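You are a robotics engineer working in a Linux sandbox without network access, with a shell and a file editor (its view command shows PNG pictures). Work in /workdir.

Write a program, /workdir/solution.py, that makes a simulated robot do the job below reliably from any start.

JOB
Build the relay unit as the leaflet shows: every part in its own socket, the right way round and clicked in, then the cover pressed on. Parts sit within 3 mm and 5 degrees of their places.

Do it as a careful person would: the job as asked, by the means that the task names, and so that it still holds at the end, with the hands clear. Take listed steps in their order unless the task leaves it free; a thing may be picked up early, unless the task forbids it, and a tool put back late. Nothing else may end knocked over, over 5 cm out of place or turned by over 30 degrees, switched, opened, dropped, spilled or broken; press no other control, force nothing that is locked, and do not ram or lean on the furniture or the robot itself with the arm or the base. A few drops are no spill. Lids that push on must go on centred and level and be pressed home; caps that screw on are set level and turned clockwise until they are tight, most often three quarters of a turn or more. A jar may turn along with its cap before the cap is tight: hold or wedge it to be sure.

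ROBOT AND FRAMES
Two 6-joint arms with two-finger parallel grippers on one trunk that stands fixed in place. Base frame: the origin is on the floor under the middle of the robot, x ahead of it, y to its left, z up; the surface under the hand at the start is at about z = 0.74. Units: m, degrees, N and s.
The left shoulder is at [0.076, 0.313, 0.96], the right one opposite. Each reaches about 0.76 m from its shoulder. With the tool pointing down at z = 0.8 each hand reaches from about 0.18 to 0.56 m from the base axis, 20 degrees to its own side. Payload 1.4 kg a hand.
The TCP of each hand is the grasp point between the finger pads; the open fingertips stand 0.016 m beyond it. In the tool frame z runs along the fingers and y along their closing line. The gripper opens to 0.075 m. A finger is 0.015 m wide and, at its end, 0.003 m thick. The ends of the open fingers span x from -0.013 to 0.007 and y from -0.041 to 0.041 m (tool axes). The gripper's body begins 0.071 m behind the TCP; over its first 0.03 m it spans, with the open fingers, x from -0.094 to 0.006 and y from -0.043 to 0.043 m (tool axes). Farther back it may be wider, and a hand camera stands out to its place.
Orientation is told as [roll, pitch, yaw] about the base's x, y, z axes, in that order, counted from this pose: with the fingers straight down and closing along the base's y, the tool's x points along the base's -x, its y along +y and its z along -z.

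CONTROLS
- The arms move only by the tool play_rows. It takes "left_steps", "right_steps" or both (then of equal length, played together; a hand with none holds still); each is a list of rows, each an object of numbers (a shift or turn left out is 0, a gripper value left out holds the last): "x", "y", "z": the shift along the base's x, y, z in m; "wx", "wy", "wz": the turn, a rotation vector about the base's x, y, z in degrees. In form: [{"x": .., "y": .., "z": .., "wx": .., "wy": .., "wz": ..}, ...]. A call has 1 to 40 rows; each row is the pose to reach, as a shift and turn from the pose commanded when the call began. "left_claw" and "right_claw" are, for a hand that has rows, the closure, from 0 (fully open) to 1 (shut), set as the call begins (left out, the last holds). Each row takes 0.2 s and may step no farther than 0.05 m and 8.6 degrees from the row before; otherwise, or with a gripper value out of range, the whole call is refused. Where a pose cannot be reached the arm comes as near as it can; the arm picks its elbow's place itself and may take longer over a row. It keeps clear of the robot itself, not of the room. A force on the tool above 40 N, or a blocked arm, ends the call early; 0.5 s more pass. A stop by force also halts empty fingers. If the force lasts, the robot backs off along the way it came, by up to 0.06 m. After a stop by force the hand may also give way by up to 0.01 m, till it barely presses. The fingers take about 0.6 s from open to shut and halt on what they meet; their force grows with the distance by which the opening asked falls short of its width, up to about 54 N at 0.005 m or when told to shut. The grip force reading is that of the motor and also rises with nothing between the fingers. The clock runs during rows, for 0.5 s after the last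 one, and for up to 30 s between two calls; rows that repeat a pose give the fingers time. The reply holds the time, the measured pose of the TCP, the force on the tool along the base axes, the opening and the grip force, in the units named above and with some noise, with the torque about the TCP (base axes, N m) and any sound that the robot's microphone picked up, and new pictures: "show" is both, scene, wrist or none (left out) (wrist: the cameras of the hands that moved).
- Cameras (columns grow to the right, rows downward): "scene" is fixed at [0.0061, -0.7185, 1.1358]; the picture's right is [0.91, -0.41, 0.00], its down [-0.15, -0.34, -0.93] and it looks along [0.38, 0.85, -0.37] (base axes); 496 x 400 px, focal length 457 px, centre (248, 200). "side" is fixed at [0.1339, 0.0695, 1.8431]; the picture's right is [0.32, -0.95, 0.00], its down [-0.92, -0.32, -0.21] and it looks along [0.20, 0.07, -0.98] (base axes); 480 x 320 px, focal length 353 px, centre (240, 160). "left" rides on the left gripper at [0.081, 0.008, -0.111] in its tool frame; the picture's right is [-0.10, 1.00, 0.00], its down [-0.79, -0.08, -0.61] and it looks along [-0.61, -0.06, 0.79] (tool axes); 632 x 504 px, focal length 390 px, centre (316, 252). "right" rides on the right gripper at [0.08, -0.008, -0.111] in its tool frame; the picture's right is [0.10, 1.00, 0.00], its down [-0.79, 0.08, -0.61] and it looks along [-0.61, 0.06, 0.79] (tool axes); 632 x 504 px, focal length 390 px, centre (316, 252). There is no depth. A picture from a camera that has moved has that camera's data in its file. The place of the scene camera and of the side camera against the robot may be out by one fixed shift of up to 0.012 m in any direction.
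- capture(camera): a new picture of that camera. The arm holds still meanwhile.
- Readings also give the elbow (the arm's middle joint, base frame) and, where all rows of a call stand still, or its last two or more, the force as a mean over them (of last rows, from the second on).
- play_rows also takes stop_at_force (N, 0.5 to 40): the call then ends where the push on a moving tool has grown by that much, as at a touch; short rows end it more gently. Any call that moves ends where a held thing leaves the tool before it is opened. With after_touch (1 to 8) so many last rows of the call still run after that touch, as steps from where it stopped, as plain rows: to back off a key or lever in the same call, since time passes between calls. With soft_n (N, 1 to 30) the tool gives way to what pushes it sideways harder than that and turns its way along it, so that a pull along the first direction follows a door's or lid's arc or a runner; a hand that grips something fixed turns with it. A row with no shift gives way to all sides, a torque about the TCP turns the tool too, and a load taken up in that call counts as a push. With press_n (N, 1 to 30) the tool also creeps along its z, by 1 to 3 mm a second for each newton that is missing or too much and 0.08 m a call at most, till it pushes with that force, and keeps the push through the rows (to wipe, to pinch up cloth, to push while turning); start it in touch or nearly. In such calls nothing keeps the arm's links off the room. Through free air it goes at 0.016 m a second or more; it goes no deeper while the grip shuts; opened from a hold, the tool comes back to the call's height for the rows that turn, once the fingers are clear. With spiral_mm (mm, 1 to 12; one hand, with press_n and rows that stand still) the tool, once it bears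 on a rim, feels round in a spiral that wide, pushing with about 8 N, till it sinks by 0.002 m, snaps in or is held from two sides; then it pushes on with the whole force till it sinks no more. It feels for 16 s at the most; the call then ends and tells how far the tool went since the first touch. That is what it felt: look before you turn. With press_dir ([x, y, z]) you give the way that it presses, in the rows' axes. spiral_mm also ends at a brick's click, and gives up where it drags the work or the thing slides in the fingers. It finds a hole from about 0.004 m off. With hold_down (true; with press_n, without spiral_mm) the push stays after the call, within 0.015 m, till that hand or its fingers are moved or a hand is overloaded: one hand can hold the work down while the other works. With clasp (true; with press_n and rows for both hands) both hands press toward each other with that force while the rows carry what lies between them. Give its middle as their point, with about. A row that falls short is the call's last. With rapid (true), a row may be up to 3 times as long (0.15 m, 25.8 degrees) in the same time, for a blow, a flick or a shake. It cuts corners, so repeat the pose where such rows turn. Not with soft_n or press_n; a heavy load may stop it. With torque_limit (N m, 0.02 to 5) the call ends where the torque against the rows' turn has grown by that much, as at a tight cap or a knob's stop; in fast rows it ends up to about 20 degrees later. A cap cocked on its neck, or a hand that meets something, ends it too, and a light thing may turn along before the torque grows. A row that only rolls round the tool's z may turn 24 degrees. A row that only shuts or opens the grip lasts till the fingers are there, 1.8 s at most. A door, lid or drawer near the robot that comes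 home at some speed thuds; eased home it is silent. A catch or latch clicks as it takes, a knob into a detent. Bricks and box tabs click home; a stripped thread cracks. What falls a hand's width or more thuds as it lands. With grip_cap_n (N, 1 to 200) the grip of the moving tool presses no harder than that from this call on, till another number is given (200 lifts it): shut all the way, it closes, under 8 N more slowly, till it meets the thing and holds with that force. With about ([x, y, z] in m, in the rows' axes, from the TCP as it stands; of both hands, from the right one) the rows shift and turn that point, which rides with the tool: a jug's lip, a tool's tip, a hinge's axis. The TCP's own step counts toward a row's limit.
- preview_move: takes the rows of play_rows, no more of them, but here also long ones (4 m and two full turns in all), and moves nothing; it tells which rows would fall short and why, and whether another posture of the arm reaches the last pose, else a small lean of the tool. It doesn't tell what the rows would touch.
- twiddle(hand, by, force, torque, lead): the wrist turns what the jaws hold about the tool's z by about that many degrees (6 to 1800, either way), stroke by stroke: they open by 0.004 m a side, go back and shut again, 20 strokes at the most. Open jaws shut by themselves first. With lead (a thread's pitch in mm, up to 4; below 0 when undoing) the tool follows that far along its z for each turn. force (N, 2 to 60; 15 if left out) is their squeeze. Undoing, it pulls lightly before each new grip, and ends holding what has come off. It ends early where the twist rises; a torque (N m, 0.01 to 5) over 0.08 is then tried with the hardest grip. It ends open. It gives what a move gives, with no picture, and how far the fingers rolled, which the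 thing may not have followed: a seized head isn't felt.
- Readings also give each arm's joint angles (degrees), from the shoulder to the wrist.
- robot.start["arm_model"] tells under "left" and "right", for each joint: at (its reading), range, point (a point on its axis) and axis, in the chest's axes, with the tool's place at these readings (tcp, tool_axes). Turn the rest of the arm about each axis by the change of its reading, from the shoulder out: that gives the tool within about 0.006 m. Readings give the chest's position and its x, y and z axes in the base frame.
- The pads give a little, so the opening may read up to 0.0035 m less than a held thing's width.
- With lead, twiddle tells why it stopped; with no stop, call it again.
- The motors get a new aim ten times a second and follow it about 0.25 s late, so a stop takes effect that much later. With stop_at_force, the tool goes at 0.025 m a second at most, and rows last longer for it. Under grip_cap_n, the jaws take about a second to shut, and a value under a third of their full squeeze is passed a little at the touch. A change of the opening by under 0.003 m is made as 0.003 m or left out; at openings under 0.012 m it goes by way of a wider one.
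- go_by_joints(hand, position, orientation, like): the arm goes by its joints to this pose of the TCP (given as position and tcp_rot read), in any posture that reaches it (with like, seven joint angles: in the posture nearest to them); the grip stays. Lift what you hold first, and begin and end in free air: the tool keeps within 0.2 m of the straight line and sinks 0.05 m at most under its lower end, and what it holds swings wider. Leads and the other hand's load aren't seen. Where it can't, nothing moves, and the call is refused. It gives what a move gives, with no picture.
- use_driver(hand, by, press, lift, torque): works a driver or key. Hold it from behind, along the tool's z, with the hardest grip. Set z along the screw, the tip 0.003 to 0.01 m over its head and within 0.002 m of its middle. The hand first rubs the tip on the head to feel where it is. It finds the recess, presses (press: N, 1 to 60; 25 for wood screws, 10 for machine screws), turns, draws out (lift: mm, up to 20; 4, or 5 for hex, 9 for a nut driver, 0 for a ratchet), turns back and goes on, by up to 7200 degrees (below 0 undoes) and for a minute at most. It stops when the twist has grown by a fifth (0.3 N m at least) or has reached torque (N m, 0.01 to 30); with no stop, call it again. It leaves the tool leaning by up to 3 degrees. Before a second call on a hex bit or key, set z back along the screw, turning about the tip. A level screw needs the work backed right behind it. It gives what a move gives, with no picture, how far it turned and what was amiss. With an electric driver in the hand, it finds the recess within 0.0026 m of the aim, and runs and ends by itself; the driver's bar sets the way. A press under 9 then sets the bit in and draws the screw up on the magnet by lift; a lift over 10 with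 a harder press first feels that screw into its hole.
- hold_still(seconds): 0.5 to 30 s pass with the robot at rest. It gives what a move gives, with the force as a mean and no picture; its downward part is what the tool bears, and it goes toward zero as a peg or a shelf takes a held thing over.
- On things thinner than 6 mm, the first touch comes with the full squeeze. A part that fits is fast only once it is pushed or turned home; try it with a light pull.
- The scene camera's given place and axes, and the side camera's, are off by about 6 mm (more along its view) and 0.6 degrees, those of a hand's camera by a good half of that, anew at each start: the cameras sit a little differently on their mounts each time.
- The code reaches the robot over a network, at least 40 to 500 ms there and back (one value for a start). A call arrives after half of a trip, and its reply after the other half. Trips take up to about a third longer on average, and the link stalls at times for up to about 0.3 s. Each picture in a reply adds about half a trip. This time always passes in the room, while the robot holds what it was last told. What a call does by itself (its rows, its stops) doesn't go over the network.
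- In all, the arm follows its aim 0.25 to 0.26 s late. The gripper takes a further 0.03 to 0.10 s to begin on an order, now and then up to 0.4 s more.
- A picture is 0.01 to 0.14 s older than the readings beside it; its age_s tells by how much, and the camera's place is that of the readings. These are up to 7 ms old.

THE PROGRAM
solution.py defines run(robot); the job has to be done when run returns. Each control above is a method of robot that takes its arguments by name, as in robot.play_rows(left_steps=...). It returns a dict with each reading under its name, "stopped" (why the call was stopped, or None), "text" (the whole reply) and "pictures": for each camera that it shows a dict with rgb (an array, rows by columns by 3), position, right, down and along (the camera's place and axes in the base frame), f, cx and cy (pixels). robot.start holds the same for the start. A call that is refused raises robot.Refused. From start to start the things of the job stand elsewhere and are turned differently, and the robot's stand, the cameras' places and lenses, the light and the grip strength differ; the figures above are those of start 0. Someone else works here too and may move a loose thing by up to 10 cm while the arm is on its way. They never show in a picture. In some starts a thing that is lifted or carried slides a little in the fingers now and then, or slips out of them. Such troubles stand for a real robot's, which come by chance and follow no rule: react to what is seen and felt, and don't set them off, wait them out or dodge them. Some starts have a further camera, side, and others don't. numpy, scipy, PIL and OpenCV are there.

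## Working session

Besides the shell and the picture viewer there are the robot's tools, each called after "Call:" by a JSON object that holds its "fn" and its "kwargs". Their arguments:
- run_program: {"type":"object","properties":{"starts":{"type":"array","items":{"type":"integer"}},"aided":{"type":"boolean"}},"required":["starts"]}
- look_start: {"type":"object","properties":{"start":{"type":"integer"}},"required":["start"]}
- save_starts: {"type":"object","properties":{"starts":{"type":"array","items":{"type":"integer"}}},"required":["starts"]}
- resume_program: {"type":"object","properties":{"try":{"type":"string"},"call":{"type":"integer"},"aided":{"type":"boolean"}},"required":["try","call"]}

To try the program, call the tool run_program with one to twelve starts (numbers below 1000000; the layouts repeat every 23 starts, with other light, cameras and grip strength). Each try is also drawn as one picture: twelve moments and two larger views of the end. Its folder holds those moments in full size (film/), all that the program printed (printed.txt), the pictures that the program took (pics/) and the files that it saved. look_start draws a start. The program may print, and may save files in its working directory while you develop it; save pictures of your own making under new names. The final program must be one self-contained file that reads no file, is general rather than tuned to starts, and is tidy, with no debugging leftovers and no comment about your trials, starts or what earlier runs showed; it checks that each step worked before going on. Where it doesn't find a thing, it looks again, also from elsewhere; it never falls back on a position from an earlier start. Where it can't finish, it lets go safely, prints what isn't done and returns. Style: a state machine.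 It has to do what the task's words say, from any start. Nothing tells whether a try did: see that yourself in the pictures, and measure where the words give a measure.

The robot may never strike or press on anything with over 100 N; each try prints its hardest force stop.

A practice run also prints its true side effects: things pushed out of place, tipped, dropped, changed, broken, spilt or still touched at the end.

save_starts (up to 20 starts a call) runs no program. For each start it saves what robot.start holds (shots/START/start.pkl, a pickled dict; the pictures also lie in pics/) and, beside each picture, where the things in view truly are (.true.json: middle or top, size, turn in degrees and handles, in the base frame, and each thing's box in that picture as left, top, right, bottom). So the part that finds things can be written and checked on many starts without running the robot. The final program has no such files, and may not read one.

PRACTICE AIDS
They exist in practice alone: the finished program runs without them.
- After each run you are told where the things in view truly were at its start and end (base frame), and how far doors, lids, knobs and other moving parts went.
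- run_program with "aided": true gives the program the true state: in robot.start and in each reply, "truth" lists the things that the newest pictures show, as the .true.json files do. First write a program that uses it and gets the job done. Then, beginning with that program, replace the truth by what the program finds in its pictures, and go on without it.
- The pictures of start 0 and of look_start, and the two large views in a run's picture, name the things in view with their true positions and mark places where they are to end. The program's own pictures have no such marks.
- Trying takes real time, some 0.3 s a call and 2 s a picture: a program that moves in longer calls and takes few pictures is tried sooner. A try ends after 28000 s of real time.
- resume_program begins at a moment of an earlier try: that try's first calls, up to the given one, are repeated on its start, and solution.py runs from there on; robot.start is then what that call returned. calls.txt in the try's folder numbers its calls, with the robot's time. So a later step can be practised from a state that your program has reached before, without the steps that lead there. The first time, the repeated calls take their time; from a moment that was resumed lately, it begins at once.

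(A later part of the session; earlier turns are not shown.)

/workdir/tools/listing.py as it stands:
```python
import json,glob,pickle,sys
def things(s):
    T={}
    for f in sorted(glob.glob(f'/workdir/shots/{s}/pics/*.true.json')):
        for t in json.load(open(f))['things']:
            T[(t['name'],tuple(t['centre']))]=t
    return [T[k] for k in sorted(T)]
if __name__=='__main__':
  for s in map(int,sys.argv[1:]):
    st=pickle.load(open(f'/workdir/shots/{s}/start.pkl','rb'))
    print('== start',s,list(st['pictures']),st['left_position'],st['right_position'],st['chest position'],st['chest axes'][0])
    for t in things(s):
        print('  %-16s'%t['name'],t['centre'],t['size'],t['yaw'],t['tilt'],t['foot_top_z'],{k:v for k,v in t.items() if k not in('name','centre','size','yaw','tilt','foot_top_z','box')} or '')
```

```bash
cd /workdir; ls -R runs/004_start1 | head -80; head -c 3500 runs/004_start1/printed.txt | cut -c1-900; grep -n "^GO" runs/004_start1/printed.txt; grep -n "left_position\|left_tcp_rot" runs/004_start1/printed.txt | cut -c1-80|paste - - ; cat runs/004_start1/calls.txt | cut -c1-200 | head -5
```

```text
runs/004_start1:
calls.txt
film
film.png
pics
printed.txt
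solution.py

runs/004_start1/film:
00_0s.png
01_5s.png
02_5s.png
03_11s.png
04_16s.png
05_16s.png
06_22s.png
07_22s.png
08_26s.png
09_28s.png
10_28s.png
11_29s.png

runs/004_start1/pics:
000_left.json
000_left.png
000_right.json
000_right.png
000_scene.json
000_scene.png
000_side.json
000_side.png
002_right.json
002_right.png
003_left.json
003_left.png
005_left.json
005_left.png
006_left.json
006_left.png
007_left.json
007_left.png
009_left.json
009_left.png
010_left.json
010_left.png
011_left.json
011_left.png
013_left.json
013_left.png
014_left.json
014_left.png
015_left.json
015_left.png
017_left.json
017_left.png
018_left.json
018_left.png
018_scene.json
018_scene.png
019_left.json
019_left.png
019_scene.json
019_scene.png
020_side.json
020_side.png
/workdir/runs/004_start1 3.13.15 (main, Aug  5 2026, 12:25:43) [GCC 15.3.0] 2 ['.link', 'solution.py', 'printed.txt', 'pics'] ['Refused', 'start']
dict_keys(['stopped', 'text', 'clock', 'left_position', 'left_tcp_rot', 'left_contact_force', 'left_ft_torque', 'left_opening', 'left_finger_force', 'left_joint angles', 'left_elbow', 'right_position', 'right_tcp_rot', 'right_contact_force', 'right_ft_torque', 'right_opening', 'right_finger_force', 'right_joint angles', 'right_elbow', 'chest position', 'chest axes', 'truth', 'pictures', 'arm_model'])
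[{'name': 'relay board', 'centre': [0.343, 0.224, 0.769], 'size': [0.184, 0.114, 0.026], 'yaw': -97.0, 'tilt': 0, 'foot_top_z': [0.756, 0.782]}, {'name': 'orange relay', 'centre': [0.404, 0.448, 0.746], 'size': [0.013, 0.029, 0.031], 'yaw': 36.0, 'tilt': 90, 'foot_top_z': [0.74, 0.753]}, {'name': 'red fuse', 'centre': [0.582, -0.049, 0.742], 'size': [0.019, 0.005, 0.019], 'yaw': -61.0, 'tilt': 90, 'foot_top_z': [0.74, 0.745]}, {'name': 'terminal block', 'centre': [0.577, -0.273, 0.748], 'size': [0.016, 0.014, 0.019], 'yaw': -138.0, 'tilt': 90, 'foot_top_z': [0.74, 0.756]}, {'name': 'blue relay', 'centre': [0.498, 0.286, 0.763], 'size': [0.013, 0.029, 0.031], 'yaw': -94.0, 'tilt': 0, 'foot_top_z': [0.748, 0.779]}, {'name': 'yellow fuse', 'centre': [0.489, -0.355, 0.75], 'size': [0.019, 0.005, 0.019], 'yaw': -113.0, 'tilt': 90, 'foot_top_z': [0.748, 0.753]}, {'name': 'terminal block', 'cen
{'stopped': None, 'text': 'left hand would fall short: row 1 (row 1: joint 4 at its end (1 is at the shoulder); short by 0.091 m and 0.0 degrees; no clear posture reaches the last pose from here; it does with the tool turned by [21.0, -21.0, 0.0] degrees about the base axes)', 'left hand would fall short': 'row 1 (row 1: joint 4 at its end (1 is at the shoulder); short by 0.091 m and 0.0 degrees; no clear posture reaches the last pose from here; it does with the tool turned by [21.0, -21.0, 0.0] degrees about the base axes)', 'truth': [{'name': 'relay board', 'centre': [0.343, 0.224, 0.769], 'size': [0.184, 0.114, 0.026], 'yaw': -9
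5:GO right [0.3, -0.3, 0.95] [0, 0, 0] real 0.7216362953186035
26:GO left [0.5, 0.12, 0.96] [0, -50, -15] real 1.2165825366973877
48:GO left [0.55, 0.12, 0.98] [0, -60, -15] real 0.7127234935760498
69:GO left [0.53, 0.05, 0.9] [0, -55, -15] real 0.8028407096862793
90:GO left [0.45, 0.12, 0.9] [0, -20, -10] real 0.8173980712890625
111:GO left [0.42, 0.12, 0.85] [0, 0, 0] real 0.7261042594909668
132:GO left [0.36, 0.23, 0.86] [0, 0, 0] real 0.8597438335418701
153:GO left [0.36, 0.23, 0.82] [0, 0, 0] real 0.7528462409973145
174:GO left [0.38, 0.23, 0.83] [0, 15, 0] real 0.7610511779785156
195:GO left [0.4, 0.448, 0.8] [0, 0, 0] real 1.0227148532867432
216:GO left [0.4, 0.448, 0.775] [0, 0, 0] real 0.6927886009216309
237:GO left [0.52, 0.3, 0.82] [0, -15, 0] real 1.018061876296997
258:GO left [0.52, 0.3, 0.82] [0, -15, 0] real 0.8613369464874268
281:GO left [0.32, 0.3, 0.92] [0, 0, 0] real 1.0564112663269043
2:dict_keys(['stopped', 'text', 'clock', 'left_position', 'left_tcp_rot', 'left_	7:left_position: [0.3009, 0.396, 0.9625]
8:left_tcp_rot: [0.6, 0.0, 0.1]	28:left_position: [0.499, 0.12, 0.9598]
29:left_tcp_rot: [-0.1, -49.7, -15.1]	47:dict_keys(['stopped', 'text', 'clock', 'left_position', 'left_tcp_rot', 'left
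50:left_position: [0.5487, 0.1186, 0.9806]	51:left_tcp_rot: [0.1, -60.1, -15.2]
71:left_position: [0.53, 0.0502, 0.8998]	72:left_tcp_rot: [-0.1, -54.6, -15.2]
92:left_position: [0.4495, 0.1202, 0.9015]	93:left_tcp_rot: [0.3, -20.5, -10.3]
113:left_position: [0.4198, 0.1201, 0.8514]	114:left_tcp_rot: [0.1, -0.4, 0.0]
134:left_position: [0.3594, 0.2314, 0.8596]	135:left_tcp_rot: [0.3, 0.0, -0.2]
155:left_position: [0.36, 0.2318, 0.822]	156:left_tcp_rot: [0.3, -0.2, -0.2]
176:left_position: [0.3798, 0.2301, 0.8311]	177:left_tcp_rot: [0.3, 14.8, -0.1]
197:left_position: [0.3991, 0.4496, 0.8028]	198:left_tcp_rot: [0.3, 0.1, 0.3]
218:left_position: [0.4007, 0.45, 0.7779]	219:left_tcp_rot: [0.4, -0.1, 0.3]
239:left_position: [0.5185, 0.2994, 0.8217]	240:left_tcp_rot: [-0.2, -15.2, -0.1]
260:left_position: [0.5187, 0.2996, 0.8215]	261:left_tcp_rot: [-0.1, -14.9, -0.1]
283:left_position: [0.3204, 0.2989, 0.9212]	284:left_tcp_rot: [0.1, -0.2, 0.1]
1 0.1 s preview_move
2 1.9 s play_rows
3 5.3 s play_rows
4 6.8 s play_rows
5 8.6 s play_rows
```

View /workdir/runs/004_start1/film.png

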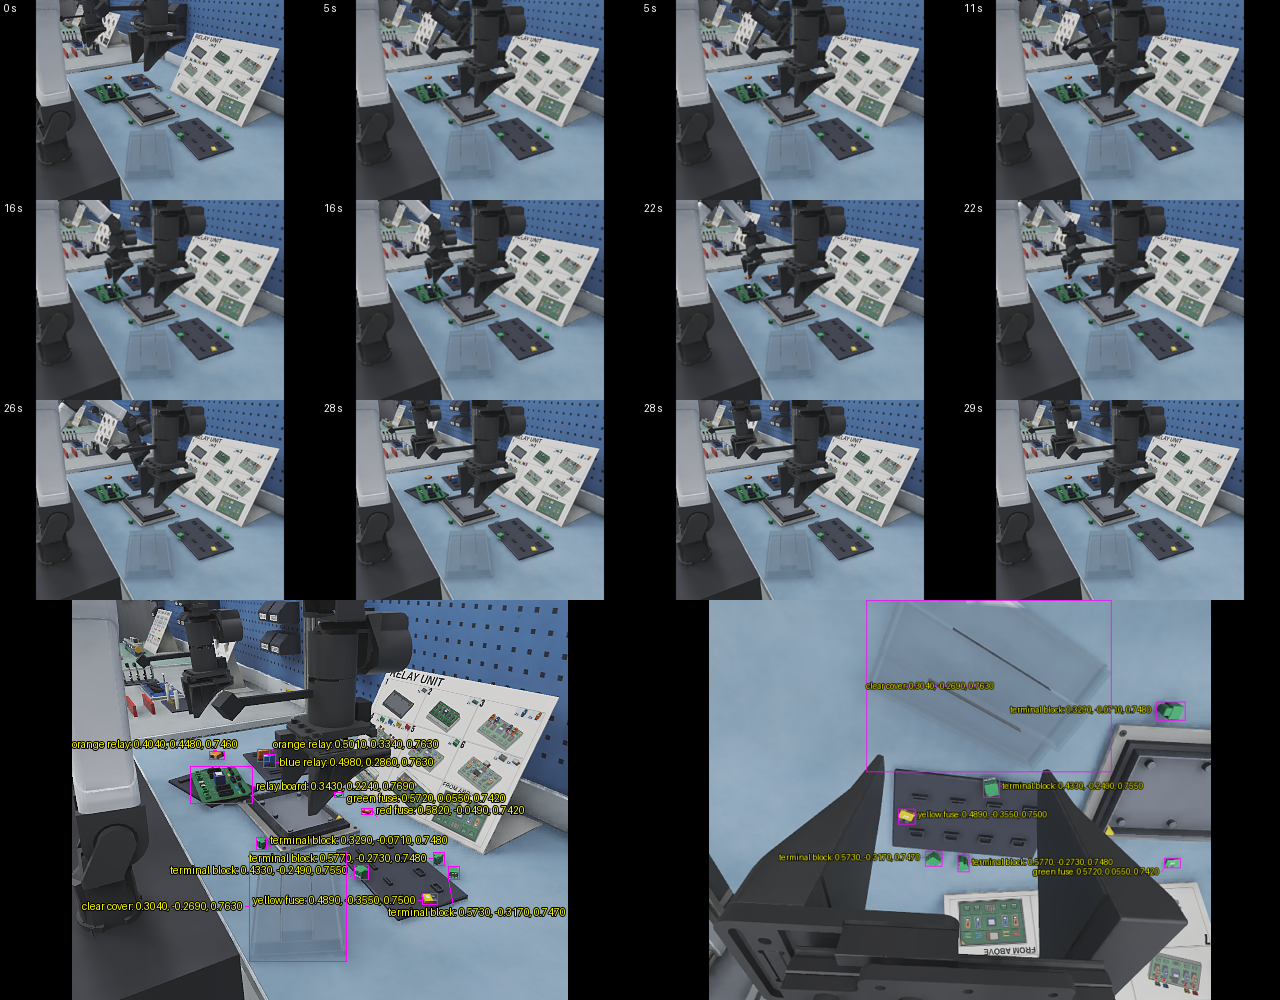

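```bash
cd /workdir; cat > tools/mont.py <<'E'
import sys
from PIL import Image, ImageDraw
# usage: mont.py out cols scale [crop=l,t,r,b] [rot] files...
a=sys.argv[1:]; out=a[0]; cols=int(a[1]); sc=float(a[2]); a=a[3:]
crop=None; rot=False
if a[0].startswith('crop='): crop=tuple(map(int,a[0][5:].split(','))); a=a[1:]
if a[0]=='rot': rot=True; a=a[1:]
ims=[]
for f in a:
    m=Image.open(f).convert('RGB')
    if crop: m=m.crop(crop)
    if rot: m=m.rotate(180)
    m=m.resize((int(m.width*sc),int(m.height*sc)),Image.BICUBIC if sc>=1 else Image.LANCZOS)
    ImageDraw.Draw(m).text((2,2),f.split('/')[-1][:-4],fill=(255,255,0)); ims.append(m)
w=max(m.width for m in ims); h=max(m.height for m in ims)
W=Image.new('RGB',(w*cols,h*((len(ims)+cols-1)//cols)))
for i,m in enumerate(ims): W.paste(m,(i%cols*w,i//cols*h))
W.save(out)
E
P=runs/004_start1/pics; python3 tools/mont.py view/a.png 2 1.5 rot $P/003_left.png $P/005_left.png $P/006_left.png $P/007_left.png; python3 tools/mont.py view/b.png 2 1.5 $P/009_left.png $P/011_left.png $P/015_left.png $P/018_left.png
```

```text
(no output)
```

View /workdir/view/a.png

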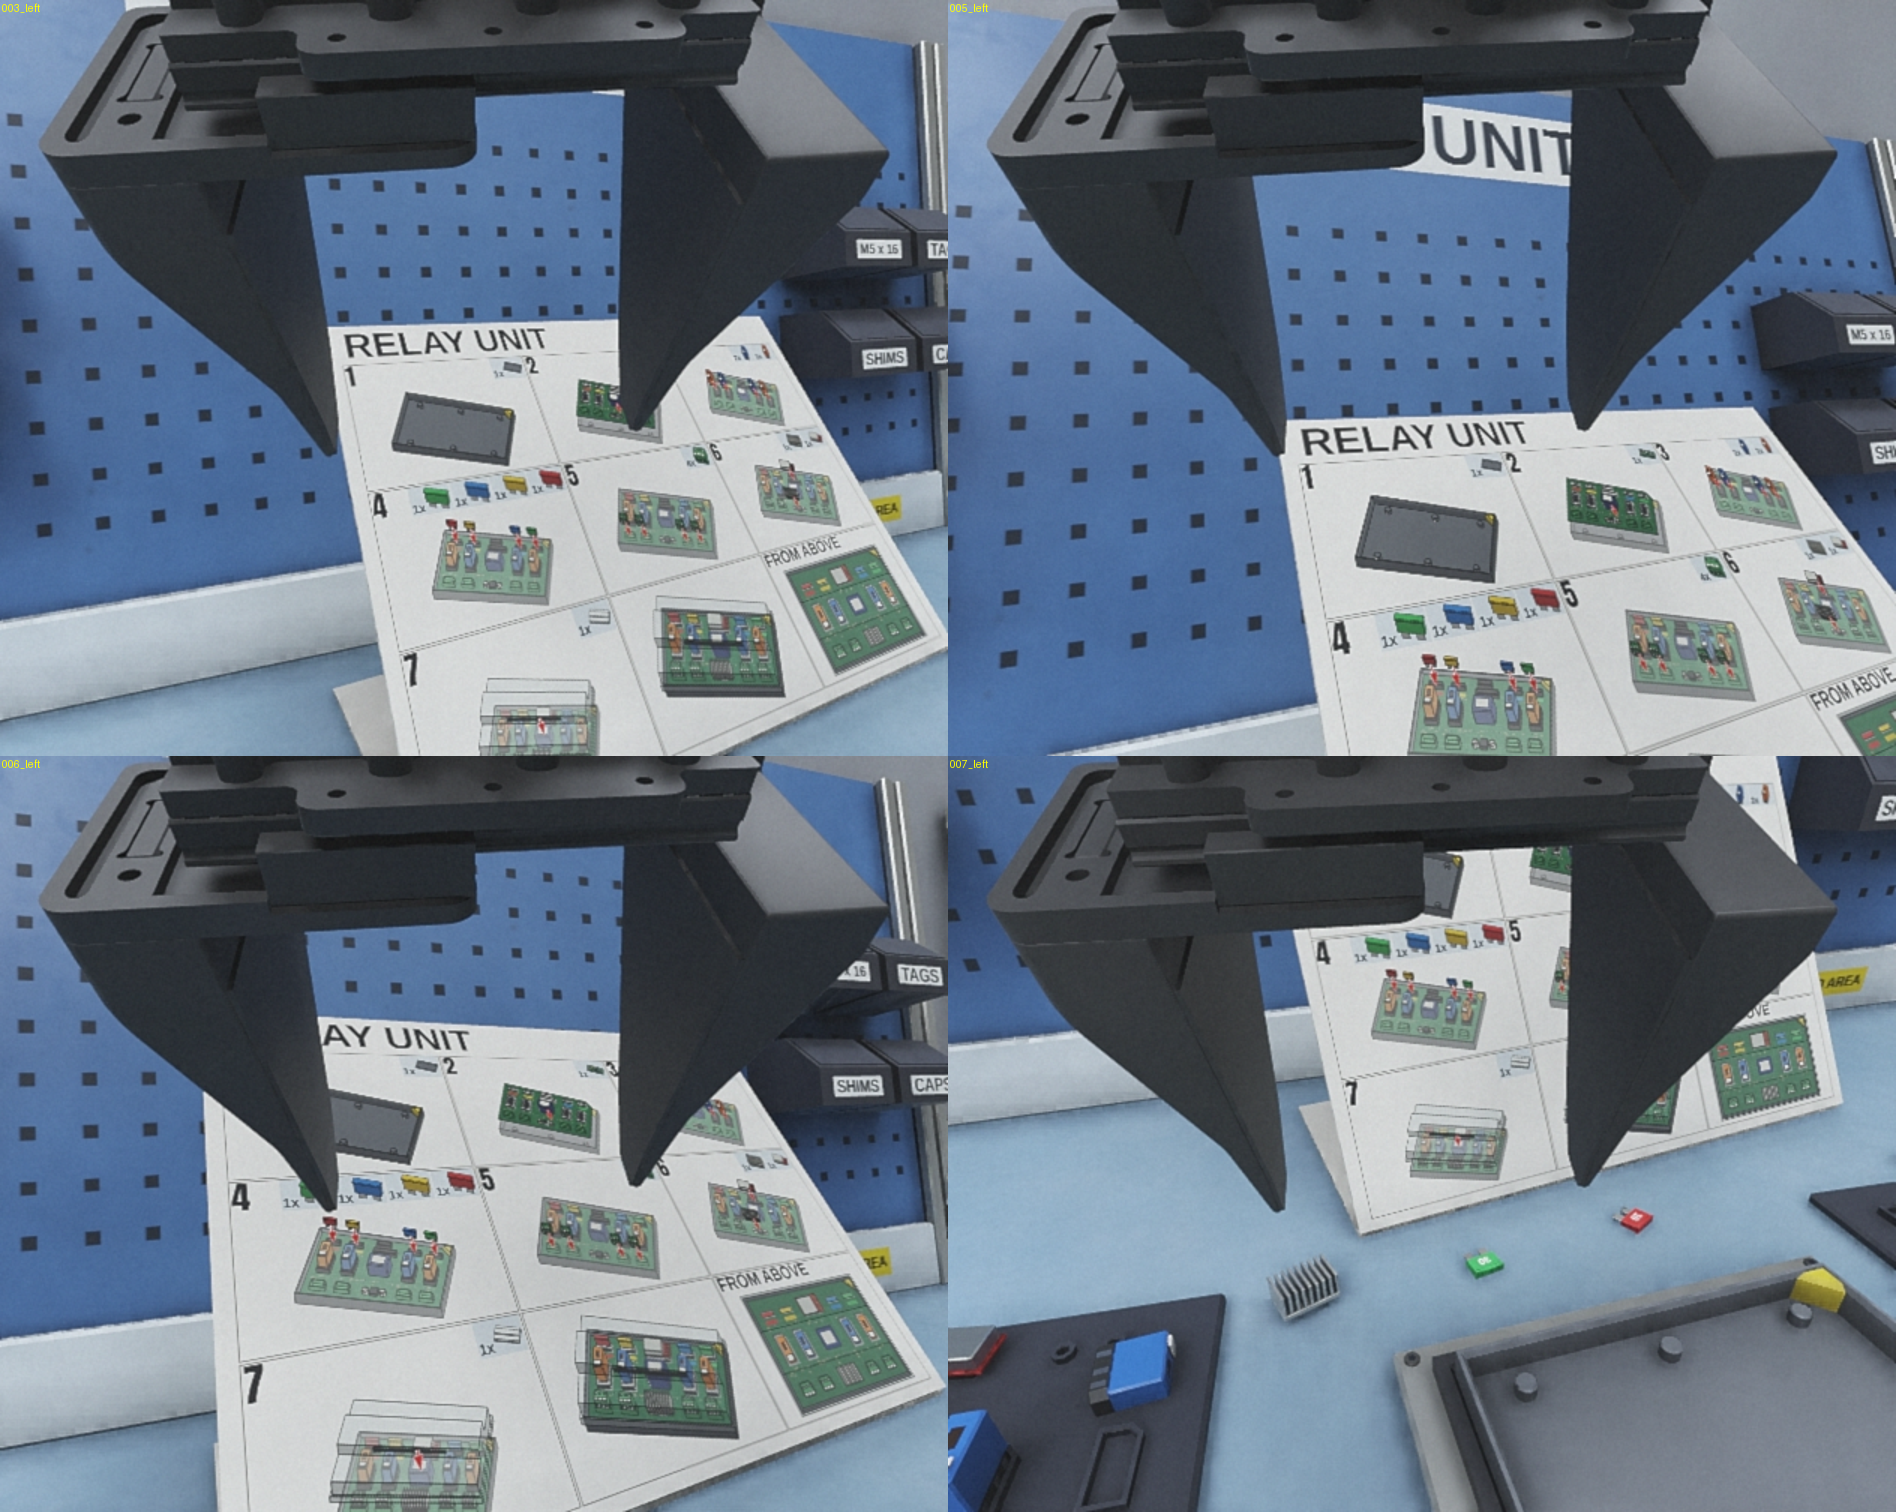

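View /workdir/view/b.png

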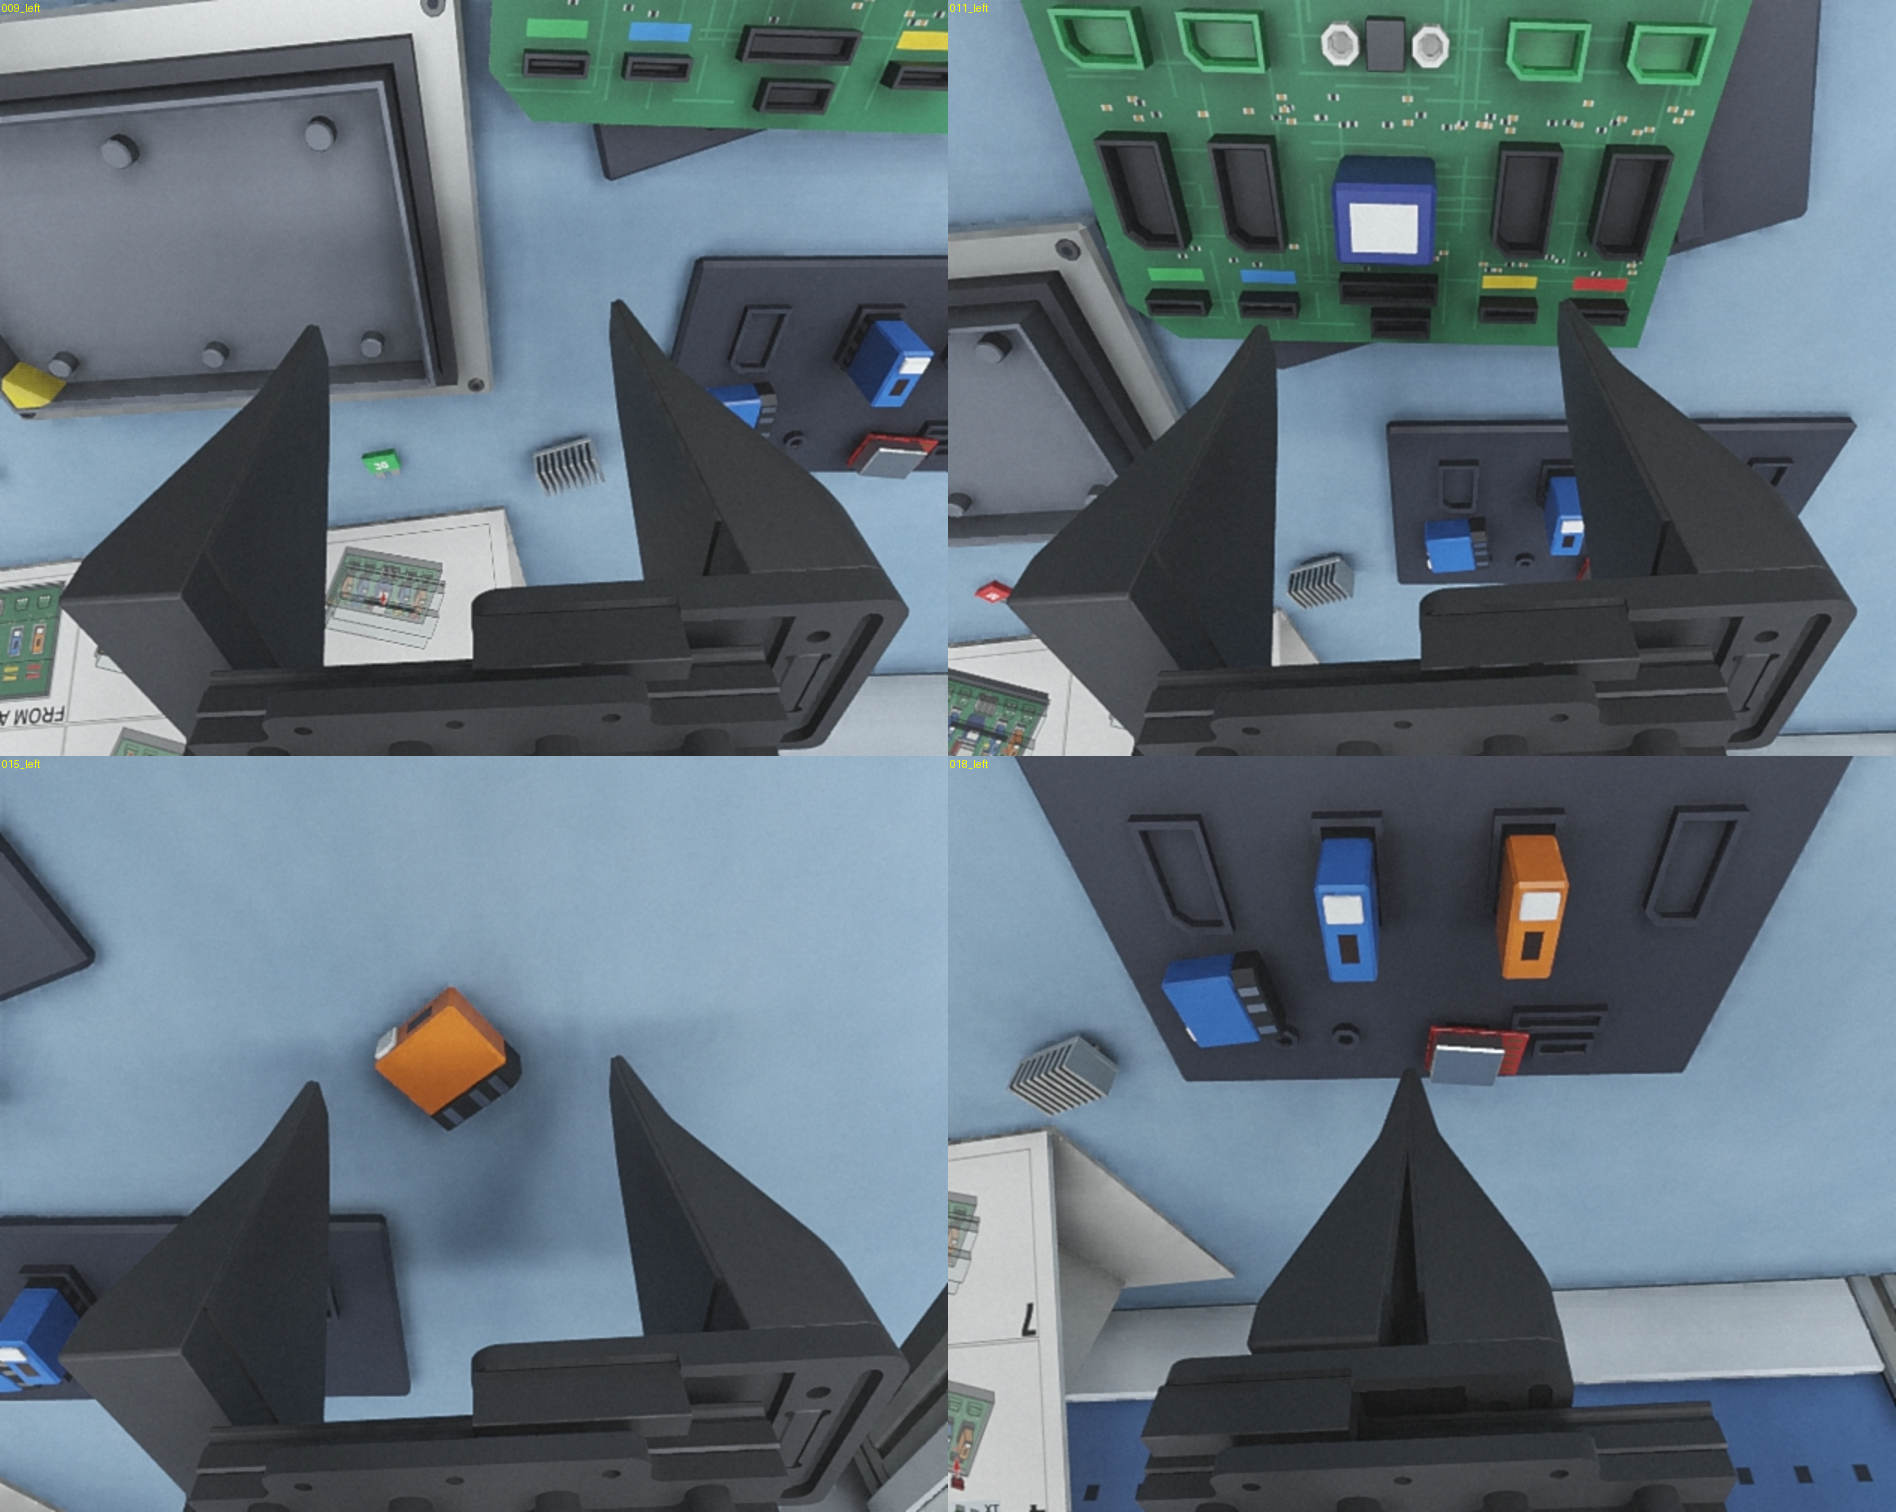

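```bash
cd /workdir
cat > dev/dl.py <<'E'
"""dev library: kinematics + logged motion"""
import numpy as np, time, pickle, os
from scipy.spatial.transform import Rotation as Rot
np.set_printoptions(precision=4,suppress=True,linewidth=160)
D=np.diag([-1,1,-1.])
def rv(v): return Rot.from_rotvec(v).as_matrix()
def lg(R): return Rot.from_matrix(R).as_rotvec()
def Rx(a): return rv([np.radians(a),0,0])
def Ry(a): return rv([0,np.radians(a),0])
def Rz(a): return rv([0,0,np.radians(a)])
def T(R=None,p=None):
    M=np.eye(4)
    if R is not None: M[:3,:3]=R
    if p is not None: M[:3,3]=p
    return M
def inv(M): return T(M[:3,:3].T,-M[:3,:3].T@M[:3,3])
def pose(p,e): return T(Rot.from_euler('xyz',e,degrees=True).as_matrix()@D,p)
SG={'left':1,'right':-1}
def uq(h,j):
    s=SG[h]; return np.array([-s*j[0],j[1],j[3],j[4],s*(j[5]-90),-s*j[6]],float)
def jq(h,q):
    s=SG[h]; return [float(v) for v in(-s*q[0],q[1],0,q[2],q[3],90+s*q[4],-s*q[5])]
def fk(h,q):
    M=T(Rz(q[0]),[.06,.3*SG[h],.96])@T(Ry(q[1]),[.02,0,0])@T(Ry(q[2]),[0,0,.264])@T(Ry(q[3]),[-.06,0,.245])@T(Rx(-q[4]),[0,0,.074])@T(Rz(q[5]))@T(None,[.044,0,.1663])
    return M
LO=np.array([-148,-88,2,-88,-88,-118.]); HI=np.array([148,118,175,88,88,118.])
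def ik(h,M):
    R=M[:3,:3]; w=M[:3,3]-R@[.044,0,.1663]-[.06,.3*SG[h],.96]
    a=np.degrees(np.arctan2(w[1],w[0])); Q=Rz(a).T@R; z=Q[:,2]
    b=np.degrees(np.arcsin(z[1])); psi=np.degrees(np.arctan2(z[0],z[2]))%360
    if psi>315: psi-=360
    C=(Ry(psi)@Rx(-b)).T@Q; c=np.degrees(np.arctan2(C[1,0],C[0,0]))
    r=np.hypot(w[0],w[1])-.02-.074*np.sin(np.radians(psi)); zz=w[2]-.074*np.cos(np.radians(psi))
    l1,l2=.264,np.hypot(.06,.245); k=(r*r+zz*zz-l1*l1-l2*l2)/(2*l1*l2)
    if abs(k)>1: return None
    e=np.arccos(k); q2=np.degrees(np.arctan2(r,zz)-np.arctan2(l2*np.sin(e),l1+l2*np.cos(e))); q3=np.degrees(e+np.arctan2(.06,.245))
    q=np.array([a,q2,q3,psi-q2-q3,b,c])
    return q if (q>=LO).all() and (q<=HI).all() else None
def aim(az,tilt,roll=0): 
    "tool tilted outward by tilt toward azimuth az, rolled about its z"
    return Rz(az)@Ry(180-tilt)@Rz(roll)
class Bot:
    def __init__(s,robot):
        s.r=robot; s.last=robot.start; s.log=[]; s.cmd={h:s.read(h) for h in SG}; s.keep('start',robot.start)
    def read(s,h): return pose(s.last[h+'_position'],s.last[h+'_tcp_rot'])
    def keep(s,tag,r):
        d={k:v for k,v in r.items() if k not in('arm_model',)}; d['tag']=tag; d['cmd']={h:s.cmd[h].copy() for h in SG}; s.log.append(d)
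        if 'left_position' in r: s.last=r
        return r
    def rows(s,h,M,n=None,hold=0,v=.035,w=7):
        C=s.cmd[h]; d=M[:3,3]-C[:3,3]; o=np.degrees(lg(M[:3,:3]@C[:3,:3].T))
        n=n or int(max(np.linalg.norm(d)/v,np.linalg.norm(o)/w))+1
        return [dict(zip(('x','y','z','wx','wy','wz'),map(float,np.r_[d,o]*min(1,(i+1)/n)))) for i in range(n+hold)]
    def go(s,h,M,tag='',show='wrist',claw=None,n=None,hold=1,**kw):
        kw[h+'_steps']=s.rows(h,M,n,hold)
        if claw is not None: kw[h+'_claw']=claw
        r=s.r.play_rows(show=show,**kw); s.cmd[h]=M.copy(); s.keep(tag,r)
        if r['stopped']: print('STOPPED',tag,r['stopped'])
        return r
    def snap(s,c,tag=''): 
        r=s.r.capture(camera=c); d=dict(s.last); d['pictures']=r['pictures']; d['truth']=r.get('truth'); return s.keep(tag,d)
    def err(s,h):
        A=s.read(h); C=s.cmd[h]; return np.r_[(A[:3,3]-C[:3,3])*1000,np.degrees(lg(A[:3,:3]@C[:3,:3].T))].round(1)
    def extra(s,r):
        return [l for l in r['text'].split('\n') if not any(l.startswith(k) for k in('clock','left_','right_','chest','left joints','right joints'))]
    def save(s): pickle.dump(s.log,open('log.pkl','wb'))
E
cat > solution.py <<'E'
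import sys; sys.path.insert(0,'/workdir/dev')
from dl import *
def run(robot):
    b=Bot(robot)
    try:
        for h in SG: print(h,fk(h,uq(h,robot.start[h+'_joint angles']))[:3,3]-b.read(h)[:3,3], ik(h,b.read(h)),uq(h,robot.start[h+'_joint angles']))
        b.go('left',T(aim(0,0),[.36,.3,.92]),show='none')
        b.go('right',T(aim(40,75),[.33,-.07,.93]),show='none')
        for yaw in(-50,-5,40,-95,-140):
            M=T(aim(yaw,0),[.42,.03,.87]); print(yaw,ik('left',M))
            b.go('left',M,show='none',claw=.5); b.snap('right',f'side{yaw}')
        b.go('left',T(aim(-50,0),[.37,-.02,.885]),show='none',claw=1); b.snap('right','near')
        b.go('left',T(aim(-50,0),[.42,.03,.80]),show='none',claw=1); b.snap('right','low')
        b.go('left',T(aim(-50,0),[.47,.12,.80]),show='none',claw=0); b.snap('right','low')
        b.go('right',T(aim(0,0),[.3,-.3,.95]),show='none')
        M=T(aim(-10,0),[.42,.1,.82]); b.go('left',M); print(b.err('left'))
        for ax in range(3):
            for d in [.0005]*5+[-.0005]*10+[.001]*3:
                M=M.copy(); M[ax,3]+=d; b.go('left',M,tag=f'step{ax}',hold=0); print(ax,d,(b.read('left')[:3,3]*1000).round(1),b.err('left'),b.last['left_contact_force'])
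        r=robot.hold_still(seconds=3); b.keep('hold',r); print(b.err('left'))
        r=robot.go_by_joints(hand='left',position=[.35,.3,.9],orientation=[0,0,60]); print(r['text'])
    finally: b.save()
E
```

```text
(no output)
```

Call:
{"fn": "run_program", "kwargs": {"starts": [1]}}

```text
start 1: the program ran to its end; ended at 82 s after 76 calls; force stops 0; side effects: none; picture: runs/005_start1/film.png
truly, at the start (base frame, m): relay board middle [0.343, 0.224, 0.769], turned -97.0 degrees; orange relay middle [0.404, 0.448, 0.746], turned 36.0 degrees; red fuse middle [0.582, -0.049, 0.742], turned -61.0 degrees; terminal block middle [0.577, -0.273, 0.748], turned -138.0 degrees; blue relay middle [0.498, 0.286, 0.763], turned -94.0 degrees; yellow fuse middle [0.489, -0.355, 0.75], turned -113.0 degrees; terminal block middle [0.433, -0.249, 0.755], turned -74.0 degrees; blue relay middle [0.536, 0.236, 0.754], turned 93.0 degrees; blue fuse middle [0.476, -0.154, 0.747], turned 52.0 degrees; terminal block middle [0.329, -0.071, 0.748], turned 83.0 degrees; orange relay middle [0.501, 0.334, 0.763], turned -94.0 degrees; green fuse middle [0.572, 0.055, 0.742], turned -80.0 degrees; terminal block middle [0.573, -0.317, 0.747], turned -44.0 degrees; radio module middle [0.57, 0.32, 0.756], turned 79.0 degrees; heat sink middle [0.57, 0.156, 0.75], turned 109.0 degrees; clear cover middle [0.304, -0.269, 0.763], turned -115.0 degrees
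truly, at the end (base frame, m): relay board middle [0.343, 0.224, 0.769], turned -97.0 degrees; orange relay middle [0.404, 0.448, 0.746], turned 36.0 degrees; red fuse middle [0.582, -0.049, 0.742], turned -61.0 degrees; terminal block middle [0.577, -0.273, 0.748], turned -138.0 degrees; blue relay middle [0.498, 0.286, 0.763], turned -94.0 degrees; yellow fuse middle [0.489, -0.355, 0.75], turned -113.0 degrees; terminal block middle [0.433, -0.249, 0.755], turned -74.0 degrees; blue relay middle [0.536, 0.236, 0.754], turned 93.0 degrees; blue fuse middle [0.476, -0.154, 0.747], turned 52.0 degrees; terminal block middle [0.329, -0.071, 0.748], turned 83.0 degrees; orange relay middle [0.501, 0.334, 0.763], turned -94.0 degrees; green fuse middle [0.572, 0.055, 0.742], turned -80.0 degrees; terminal block middle [0.573, -0.317, 0.747], turned -44.0 degrees; radio module middle [0.57, 0.32, 0.756], turned 79.0 degrees; heat sink middle [0.57, 0.156, 0.75], turned 109.0 degrees; clear cover middle [0.304, -0.269, 0.763], turned -115.0 degrees
  1.2 -0.2 -0.3  0.1] [-2.0, 0.9, 0.4]
1 -0.0005 [421.5  98.2 821.2] [ 1.   0.7  1.2 -0.2 -0.3  0.1] [-1.5, 1.4, 0.4]
1 0.001 [421.7  98.4 821.3] [ 1.2 -0.1  1.3 -0.2 -0.3  0.1] [-1.4, 1.9, 0.8]
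1 0.001 [421.9  99.2 821.2] [ 1.4 -0.3  1.2 -0.2 -0.3  0.2] [1.3, -1.8, 0.3]
1 0.001 [420.8 100.1 820. ] [ 0.3 -0.4  0.  -0.1 -0.1  0.2] [0.6, 0.2, -0.1]
2 0.0005 [420.5  99.9 819.9] [ 0.  -0.6 -0.6 -0.1 -0.1  0.1] [1.1, -0.8, -0.5]
2 0.0005 [420.5  99.9 819.9] [ 0.  -0.6 -1.1 -0.1 -0.1  0.1] [0.1, -1.1, 0.2]
2 0.0005 [420.5 100.8 820.3] [ 0.   0.3 -1.2 -0.1  0.   0.2] [5.2, -2.8, -1.8]
2 0.0005 [419.6 100.4 820.3] [-0.9 -0.1 -1.7 -0.1  0.1  0.1] [1.1, -0.8, -0.2]
2 0.0005 [419.6 100.4 820.2] [-0.9 -0.1 -2.3 -0.1  0.1  0.1] [1.1, -0.4, -0.4]
2 -0.0005 [419.3 100.4 819.8] [-1.2 -0.1 -2.2 -0.1  0.1  0.1] [1.7, -0.9, -0.7]
2 -0.0005 [419.3 100.1 819.6] [-1.2 -0.4 -1.9 -0.1  0.1  0.1] [1.0, -0.3, -0.5]
2 -0.0005 [419.3 100.1 819.6] [-1.2 -0.4 -1.4 -0.1  0.1  0.1] [0.9, -0.4, -0.1]
2 -0.0005 [419.4 100.7 819.1] [-1.1  0.2 -1.4 -0.1  0.1  0.1] [1.8, -0.2, -0.9]
2 -0.0005 [419.3 100.8 819.1] [-1.2  0.3 -0.9 -0.1  0.1  0.1] [1.6, -1.7, 0.0]
2 -0.0005 [419.8 100.4 819.5] [-0.7 -0.1  0.  -0.1  0.1  0.1] [-5.3, 1.9, 0.0]
2 -0.0005 [420.1  99.9 818.6] [-0.4 -0.6 -0.4 -0.2 -0.1  0.1] [1.3, -0.5, 0.3]
2 -0.0005 [420.   99.9 818.5] [-0.5 -0.6 -0.  -0.1 -0.1  0.1] [0.6, -1.0, 0.0]
2 -0.0005 [419.9  99.2 818.5] [-0.6 -1.3  0.5 -0.2 -0.1 -0. ] [-4.9, 4.1, 0.5]
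2 -0.0005 [420.6  99.9 818.5] [ 0.1 -0.6  1.  -0.2 -0.2  0.1] [1.3, 0.0, -0.6]
2 0.001 [420.6  99.9 818.5] [ 0.1 -0.6 -0.  -0.2 -0.2  0.1] [-0.1, 0.4, 0.8]
2 0.001 [420.4  99.8 818.6] [-0.1 -0.7 -0.9 -0.2 -0.1  0.1] [-0.1, 0.1, -0.6]
2 0.001 [420.3 100.4 818.7] [-0.2 -0.1 -1.8 -0.1 -0.1  0.1] [-1.1, 0.3, -0.4]
[-0.2 -0.2 -1.8 -0.1 -0.1  0.1]
clock: 82.2
left_position: [0.3533, 0.3013, 0.8985]
left_tcp_rot: [-0.4, -0.4, 59.7]
left_contact_force: [5.0, 0.2, -0.4]
left_ft_torque: [-0.01, -0.03, 0.0]
left_opening: 0.0745
left_finger_force: 0.1
left_joint angles: [-7.0, 12.2, 0.0, 109.8, 57.4, 90.1, 52.7]
left_elbow: [0.135, 0.309, 1.218]
right_position: [0.2999, -0.3006, 0.95]
right_tcp_rot: [0.1, 0.0, 0.0]
right_contact_force: [-4.5, 1.6, -2.5]
right_ft_torque: [0.01, -0.05, -0.02]
right_opening: 0.075
right_finger_force: 0.0
right_joint angles: [-0.2, 3.0, 0.0, 108.3, 68.7, 89.9, -0.1]
right_elbow: [0.0939, -0.3, 1.2242]
chest position: [0.0001, 0.0, 0.9601]
chest axes: [[1.0, 0.0001, 0.0], [-0.0001, 1.0, 0.0], [0.0, 0.0, 1.0]]
```

```bash
cd /workdir; head -46 runs/005_start1/printed.txt | cut -c1-130; ls runs/005_start1/pics | grep right.png | head -12 | tr '\n' ' '; P=runs/005_start1/pics; python3 tools/mont.py view/a.png 3 1 crop=0,0,632,330 rot $(ls $P/*right.png | sed -n 2,10p)
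```

```text
left [-0.0003 -0.0001  0.0002] [ 18.3204   6.1758 102.0592  71.5774   0.5699  18.2214] [ 18.3   6.1 102.1  71.6   0.6  18.2]
right [ 0.      0.     -0.0001] [ 7.6853  3.2607 89.0095 87.7888  0.3107  7.6854] [ 7.7  3.3 89.  87.8  0.3  7.7]
-50 [-38.0317  56.747   45.7556  77.4975  -0.      11.9683]
-5 [-34.1408  54.7855  49.4143  75.8002   0.     -29.1408]
40 [-31.548   46.5594  64.3128  69.1278   0.     -71.548 ]
-95 [-41.3847  50.3033  57.6233  72.0735  -0.      53.6153]
-140 [-42.4321  41.3547  73.3453  65.3     -0.      97.5679]
[-0.1  0.8 -2.8 -0.1  0.2  0.1]
0 0.0005 [419.6 100.7 817.1] [-0.9  0.7 -2.9  0.1  0.3  0.1] [0.4, 0.7, -1.5]
0 0.0005 [420.4 100.7 817.5] [-0.6  0.7 -2.5 -0.1  0.2  0.1] [-0.9, 0.6, -0.6]
0 0.0005 [420.5 100.7 817.6] [-1.   0.7 -2.4 -0.1  0.2  0.1] [0.0, 0.8, -0.3]
0 0.0005 [421.2 100.3 819. ] [-0.8  0.3 -1.  -0.1  0.1  0.1] [-0.7, 0.1, -0.5]
0 0.0005 [421.2 100.3 819.1] [-1.3  0.3 -0.9 -0.1  0.1  0.1] [-1.2, 1.1, 0.1]
0 -0.0005 [421.2 100.3 819.1] [-0.8  0.3 -0.9 -0.1  0.1  0.1] [-0.5, 0.6, -1.1]
0 -0.0005 [421.2 100.3 819.1] [-0.3  0.3 -0.9 -0.1  0.   0.1] [-0.9, 0.2, 0.1]
0 -0.0005 [421.3 100.3 818.9] [ 0.3  0.3 -1.1 -0.1  0.   0.2] [1.3, -0.5, -0.1]
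0 -0.0005 [420.3 100.9 819.1] [-0.2  0.9 -0.9 -0.1  0.1  0.2] [2.7, -0.7, -0.2]
0 -0.0005 [419.7 100.6 818.8] [-0.3  0.6 -1.2 -0.1  0.2  0.1] [1.6, -0.6, 0.0]
0 -0.0005 [418.8 101.3 817.3] [-0.7  1.3 -2.7  0.1  0.3  0.1] [2.6, -1.1, -0.6]
0 -0.0005 [418.7 101.3 817.3] [-0.3  1.3 -2.7  0.1  0.3  0.1] [1.5, -0.9, -0.9]
0 -0.0005 [418.5 100.9 817.4] [ 0.   0.9 -2.6  0.1  0.3  0.1] [1.7, -0.4, -0.8]
0 -0.0005 [417.8 101.  817.1] [-0.2  1.  -2.9  0.   0.2  0.1] [2.1, -0.4, -0.6]
0 -0.0005 [417.7 101.1 817. ] [ 0.2  1.1 -3.   0.   0.2  0.1] [1.4, -1.1, -0.9]
0 0.001 [417.7 101.1 817. ] [-0.8  1.1 -3.   0.   0.2  0.1] [1.2, 0.3, 0.2]
0 0.001 [418.3 100.8 817.6] [-1.2  0.8 -2.4 -0.1  0.1  0.1] [4.4, -2.1, -1.9]
0 0.001 [418.6 101.3 817.5] [-1.9  1.3 -2.5 -0.1  0.2  0.1] [0.4, -0.8, 0.1]
1 0.0005 [418.6 101.3 817.5] [-1.9  0.8 -2.5 -0.1  0.2  0.1] [-0.3, -0.1, -1.3]
1 0.0005 [419.6 101.2 818.5] [-0.9  0.2 -1.5 -0.1  0.1  0.2] [-2.4, 0.7, 0.0]
1 0.0005 [419.8 101.6 818.4] [-0.7  0.1 -1.6 -0.1  0.   0.2] [1.9, -1.5, 0.0]
1 0.0005 [419.8 101.7 818.3] [-0.7 -0.3 -1.7 -0.1  0.   0.2] [0.7, -0.9, -0.3]
1 0.0005 [419.9 101.9 818.5] [-0.6 -0.6 -1.5 -0.1  0.   0.2] [1.3, -1.0, -1.0]
1 -0.0005 [419.8 101.9 818.5] [-0.7 -0.1 -1.5 -0.1  0.   0.2] [1.0, -0.8, -1.0]
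1 -0.0005 [419.6 101.6 818.7] [-0.9  0.1 -1.3 -0.1  0.1  0.1] [0.5, 1.2, -0.3]
1 -0.0005 [419.6 101.4 818.7] [-0.9  0.4 -1.3 -0.1  0.1  0.1] [-0.6, 0.4, -1.1]
1 -0.0005 [419.4 100.8 818.5] [-1.1  0.3 -1.5 -0.1  0.1  0.1] [-1.0, -0.3, 0.1]
1 -0.0005 [420.5 100.4 819.7] [ 0.   0.4 -0.3 -0.1 -0.1  0.1] [-1.1, 1.1, -0.4]
1 -0.0005 [420.6 100.4 819.8] [ 0.1  0.9 -0.2 -0.1 -0.1  0.1] [-2.0, 0.4, 1.0]
1 -0.0005 [421.   99.6 820.2] [ 0.5  0.6  0.2 -0.2 -0.2  0.1] [-0.9, 0.5, -0.3]
1 -0.0005 [421.   99.6 820.2] [ 0.5  1.1  0.2 -0.2 -0.2  0.1] [-2.1, 0.6, 0.5]
1 -0.0005 [421.4  98.1 821.2] [ 0.9  0.1  1.2 -0.2 -0.3  0.1] [-2.0, 0.9, 0.4]
1 -0.0005 [421.5  98.2 821.2] [ 1.   0.7  1.2 -0.2 -0.3  0.1] [-1.5, 1.4, 0.4]
1 0.001 [421.7  98.4 821.3] [ 1.2 -0.1  1.3 -0.2 -0.3  0.1] [-1.4, 1.9, 0.8]
1 0.001 [421.9  99.2 821.2] [ 1.4 -0.3  1.2 -0.2 -0.3  0.2] [1.3, -1.8, 0.3]
1 0.001 [420.8 100.1 820. ] [ 0.3 -0.4  0.  -0.1 -0.1  0.2] [0.6, 0.2, -0.1]
2 0.0005 [420.5  99.9 819.9] [ 0.  -0.6 -0.6 -0.1 -0.1  0.1] [1.1, -0.8, -0.5]
2 0.0005 [420.5  99.9 819.9] [ 0.  -0.6 -1.1 -0.1 -0.1  0.1] [0.1, -1.1, 0.2]
000_right.png 005_right.png 007_right.png 009_right.png 012_right.png 014_right.png 017_right.png 019_right.png 021_right.png 
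```

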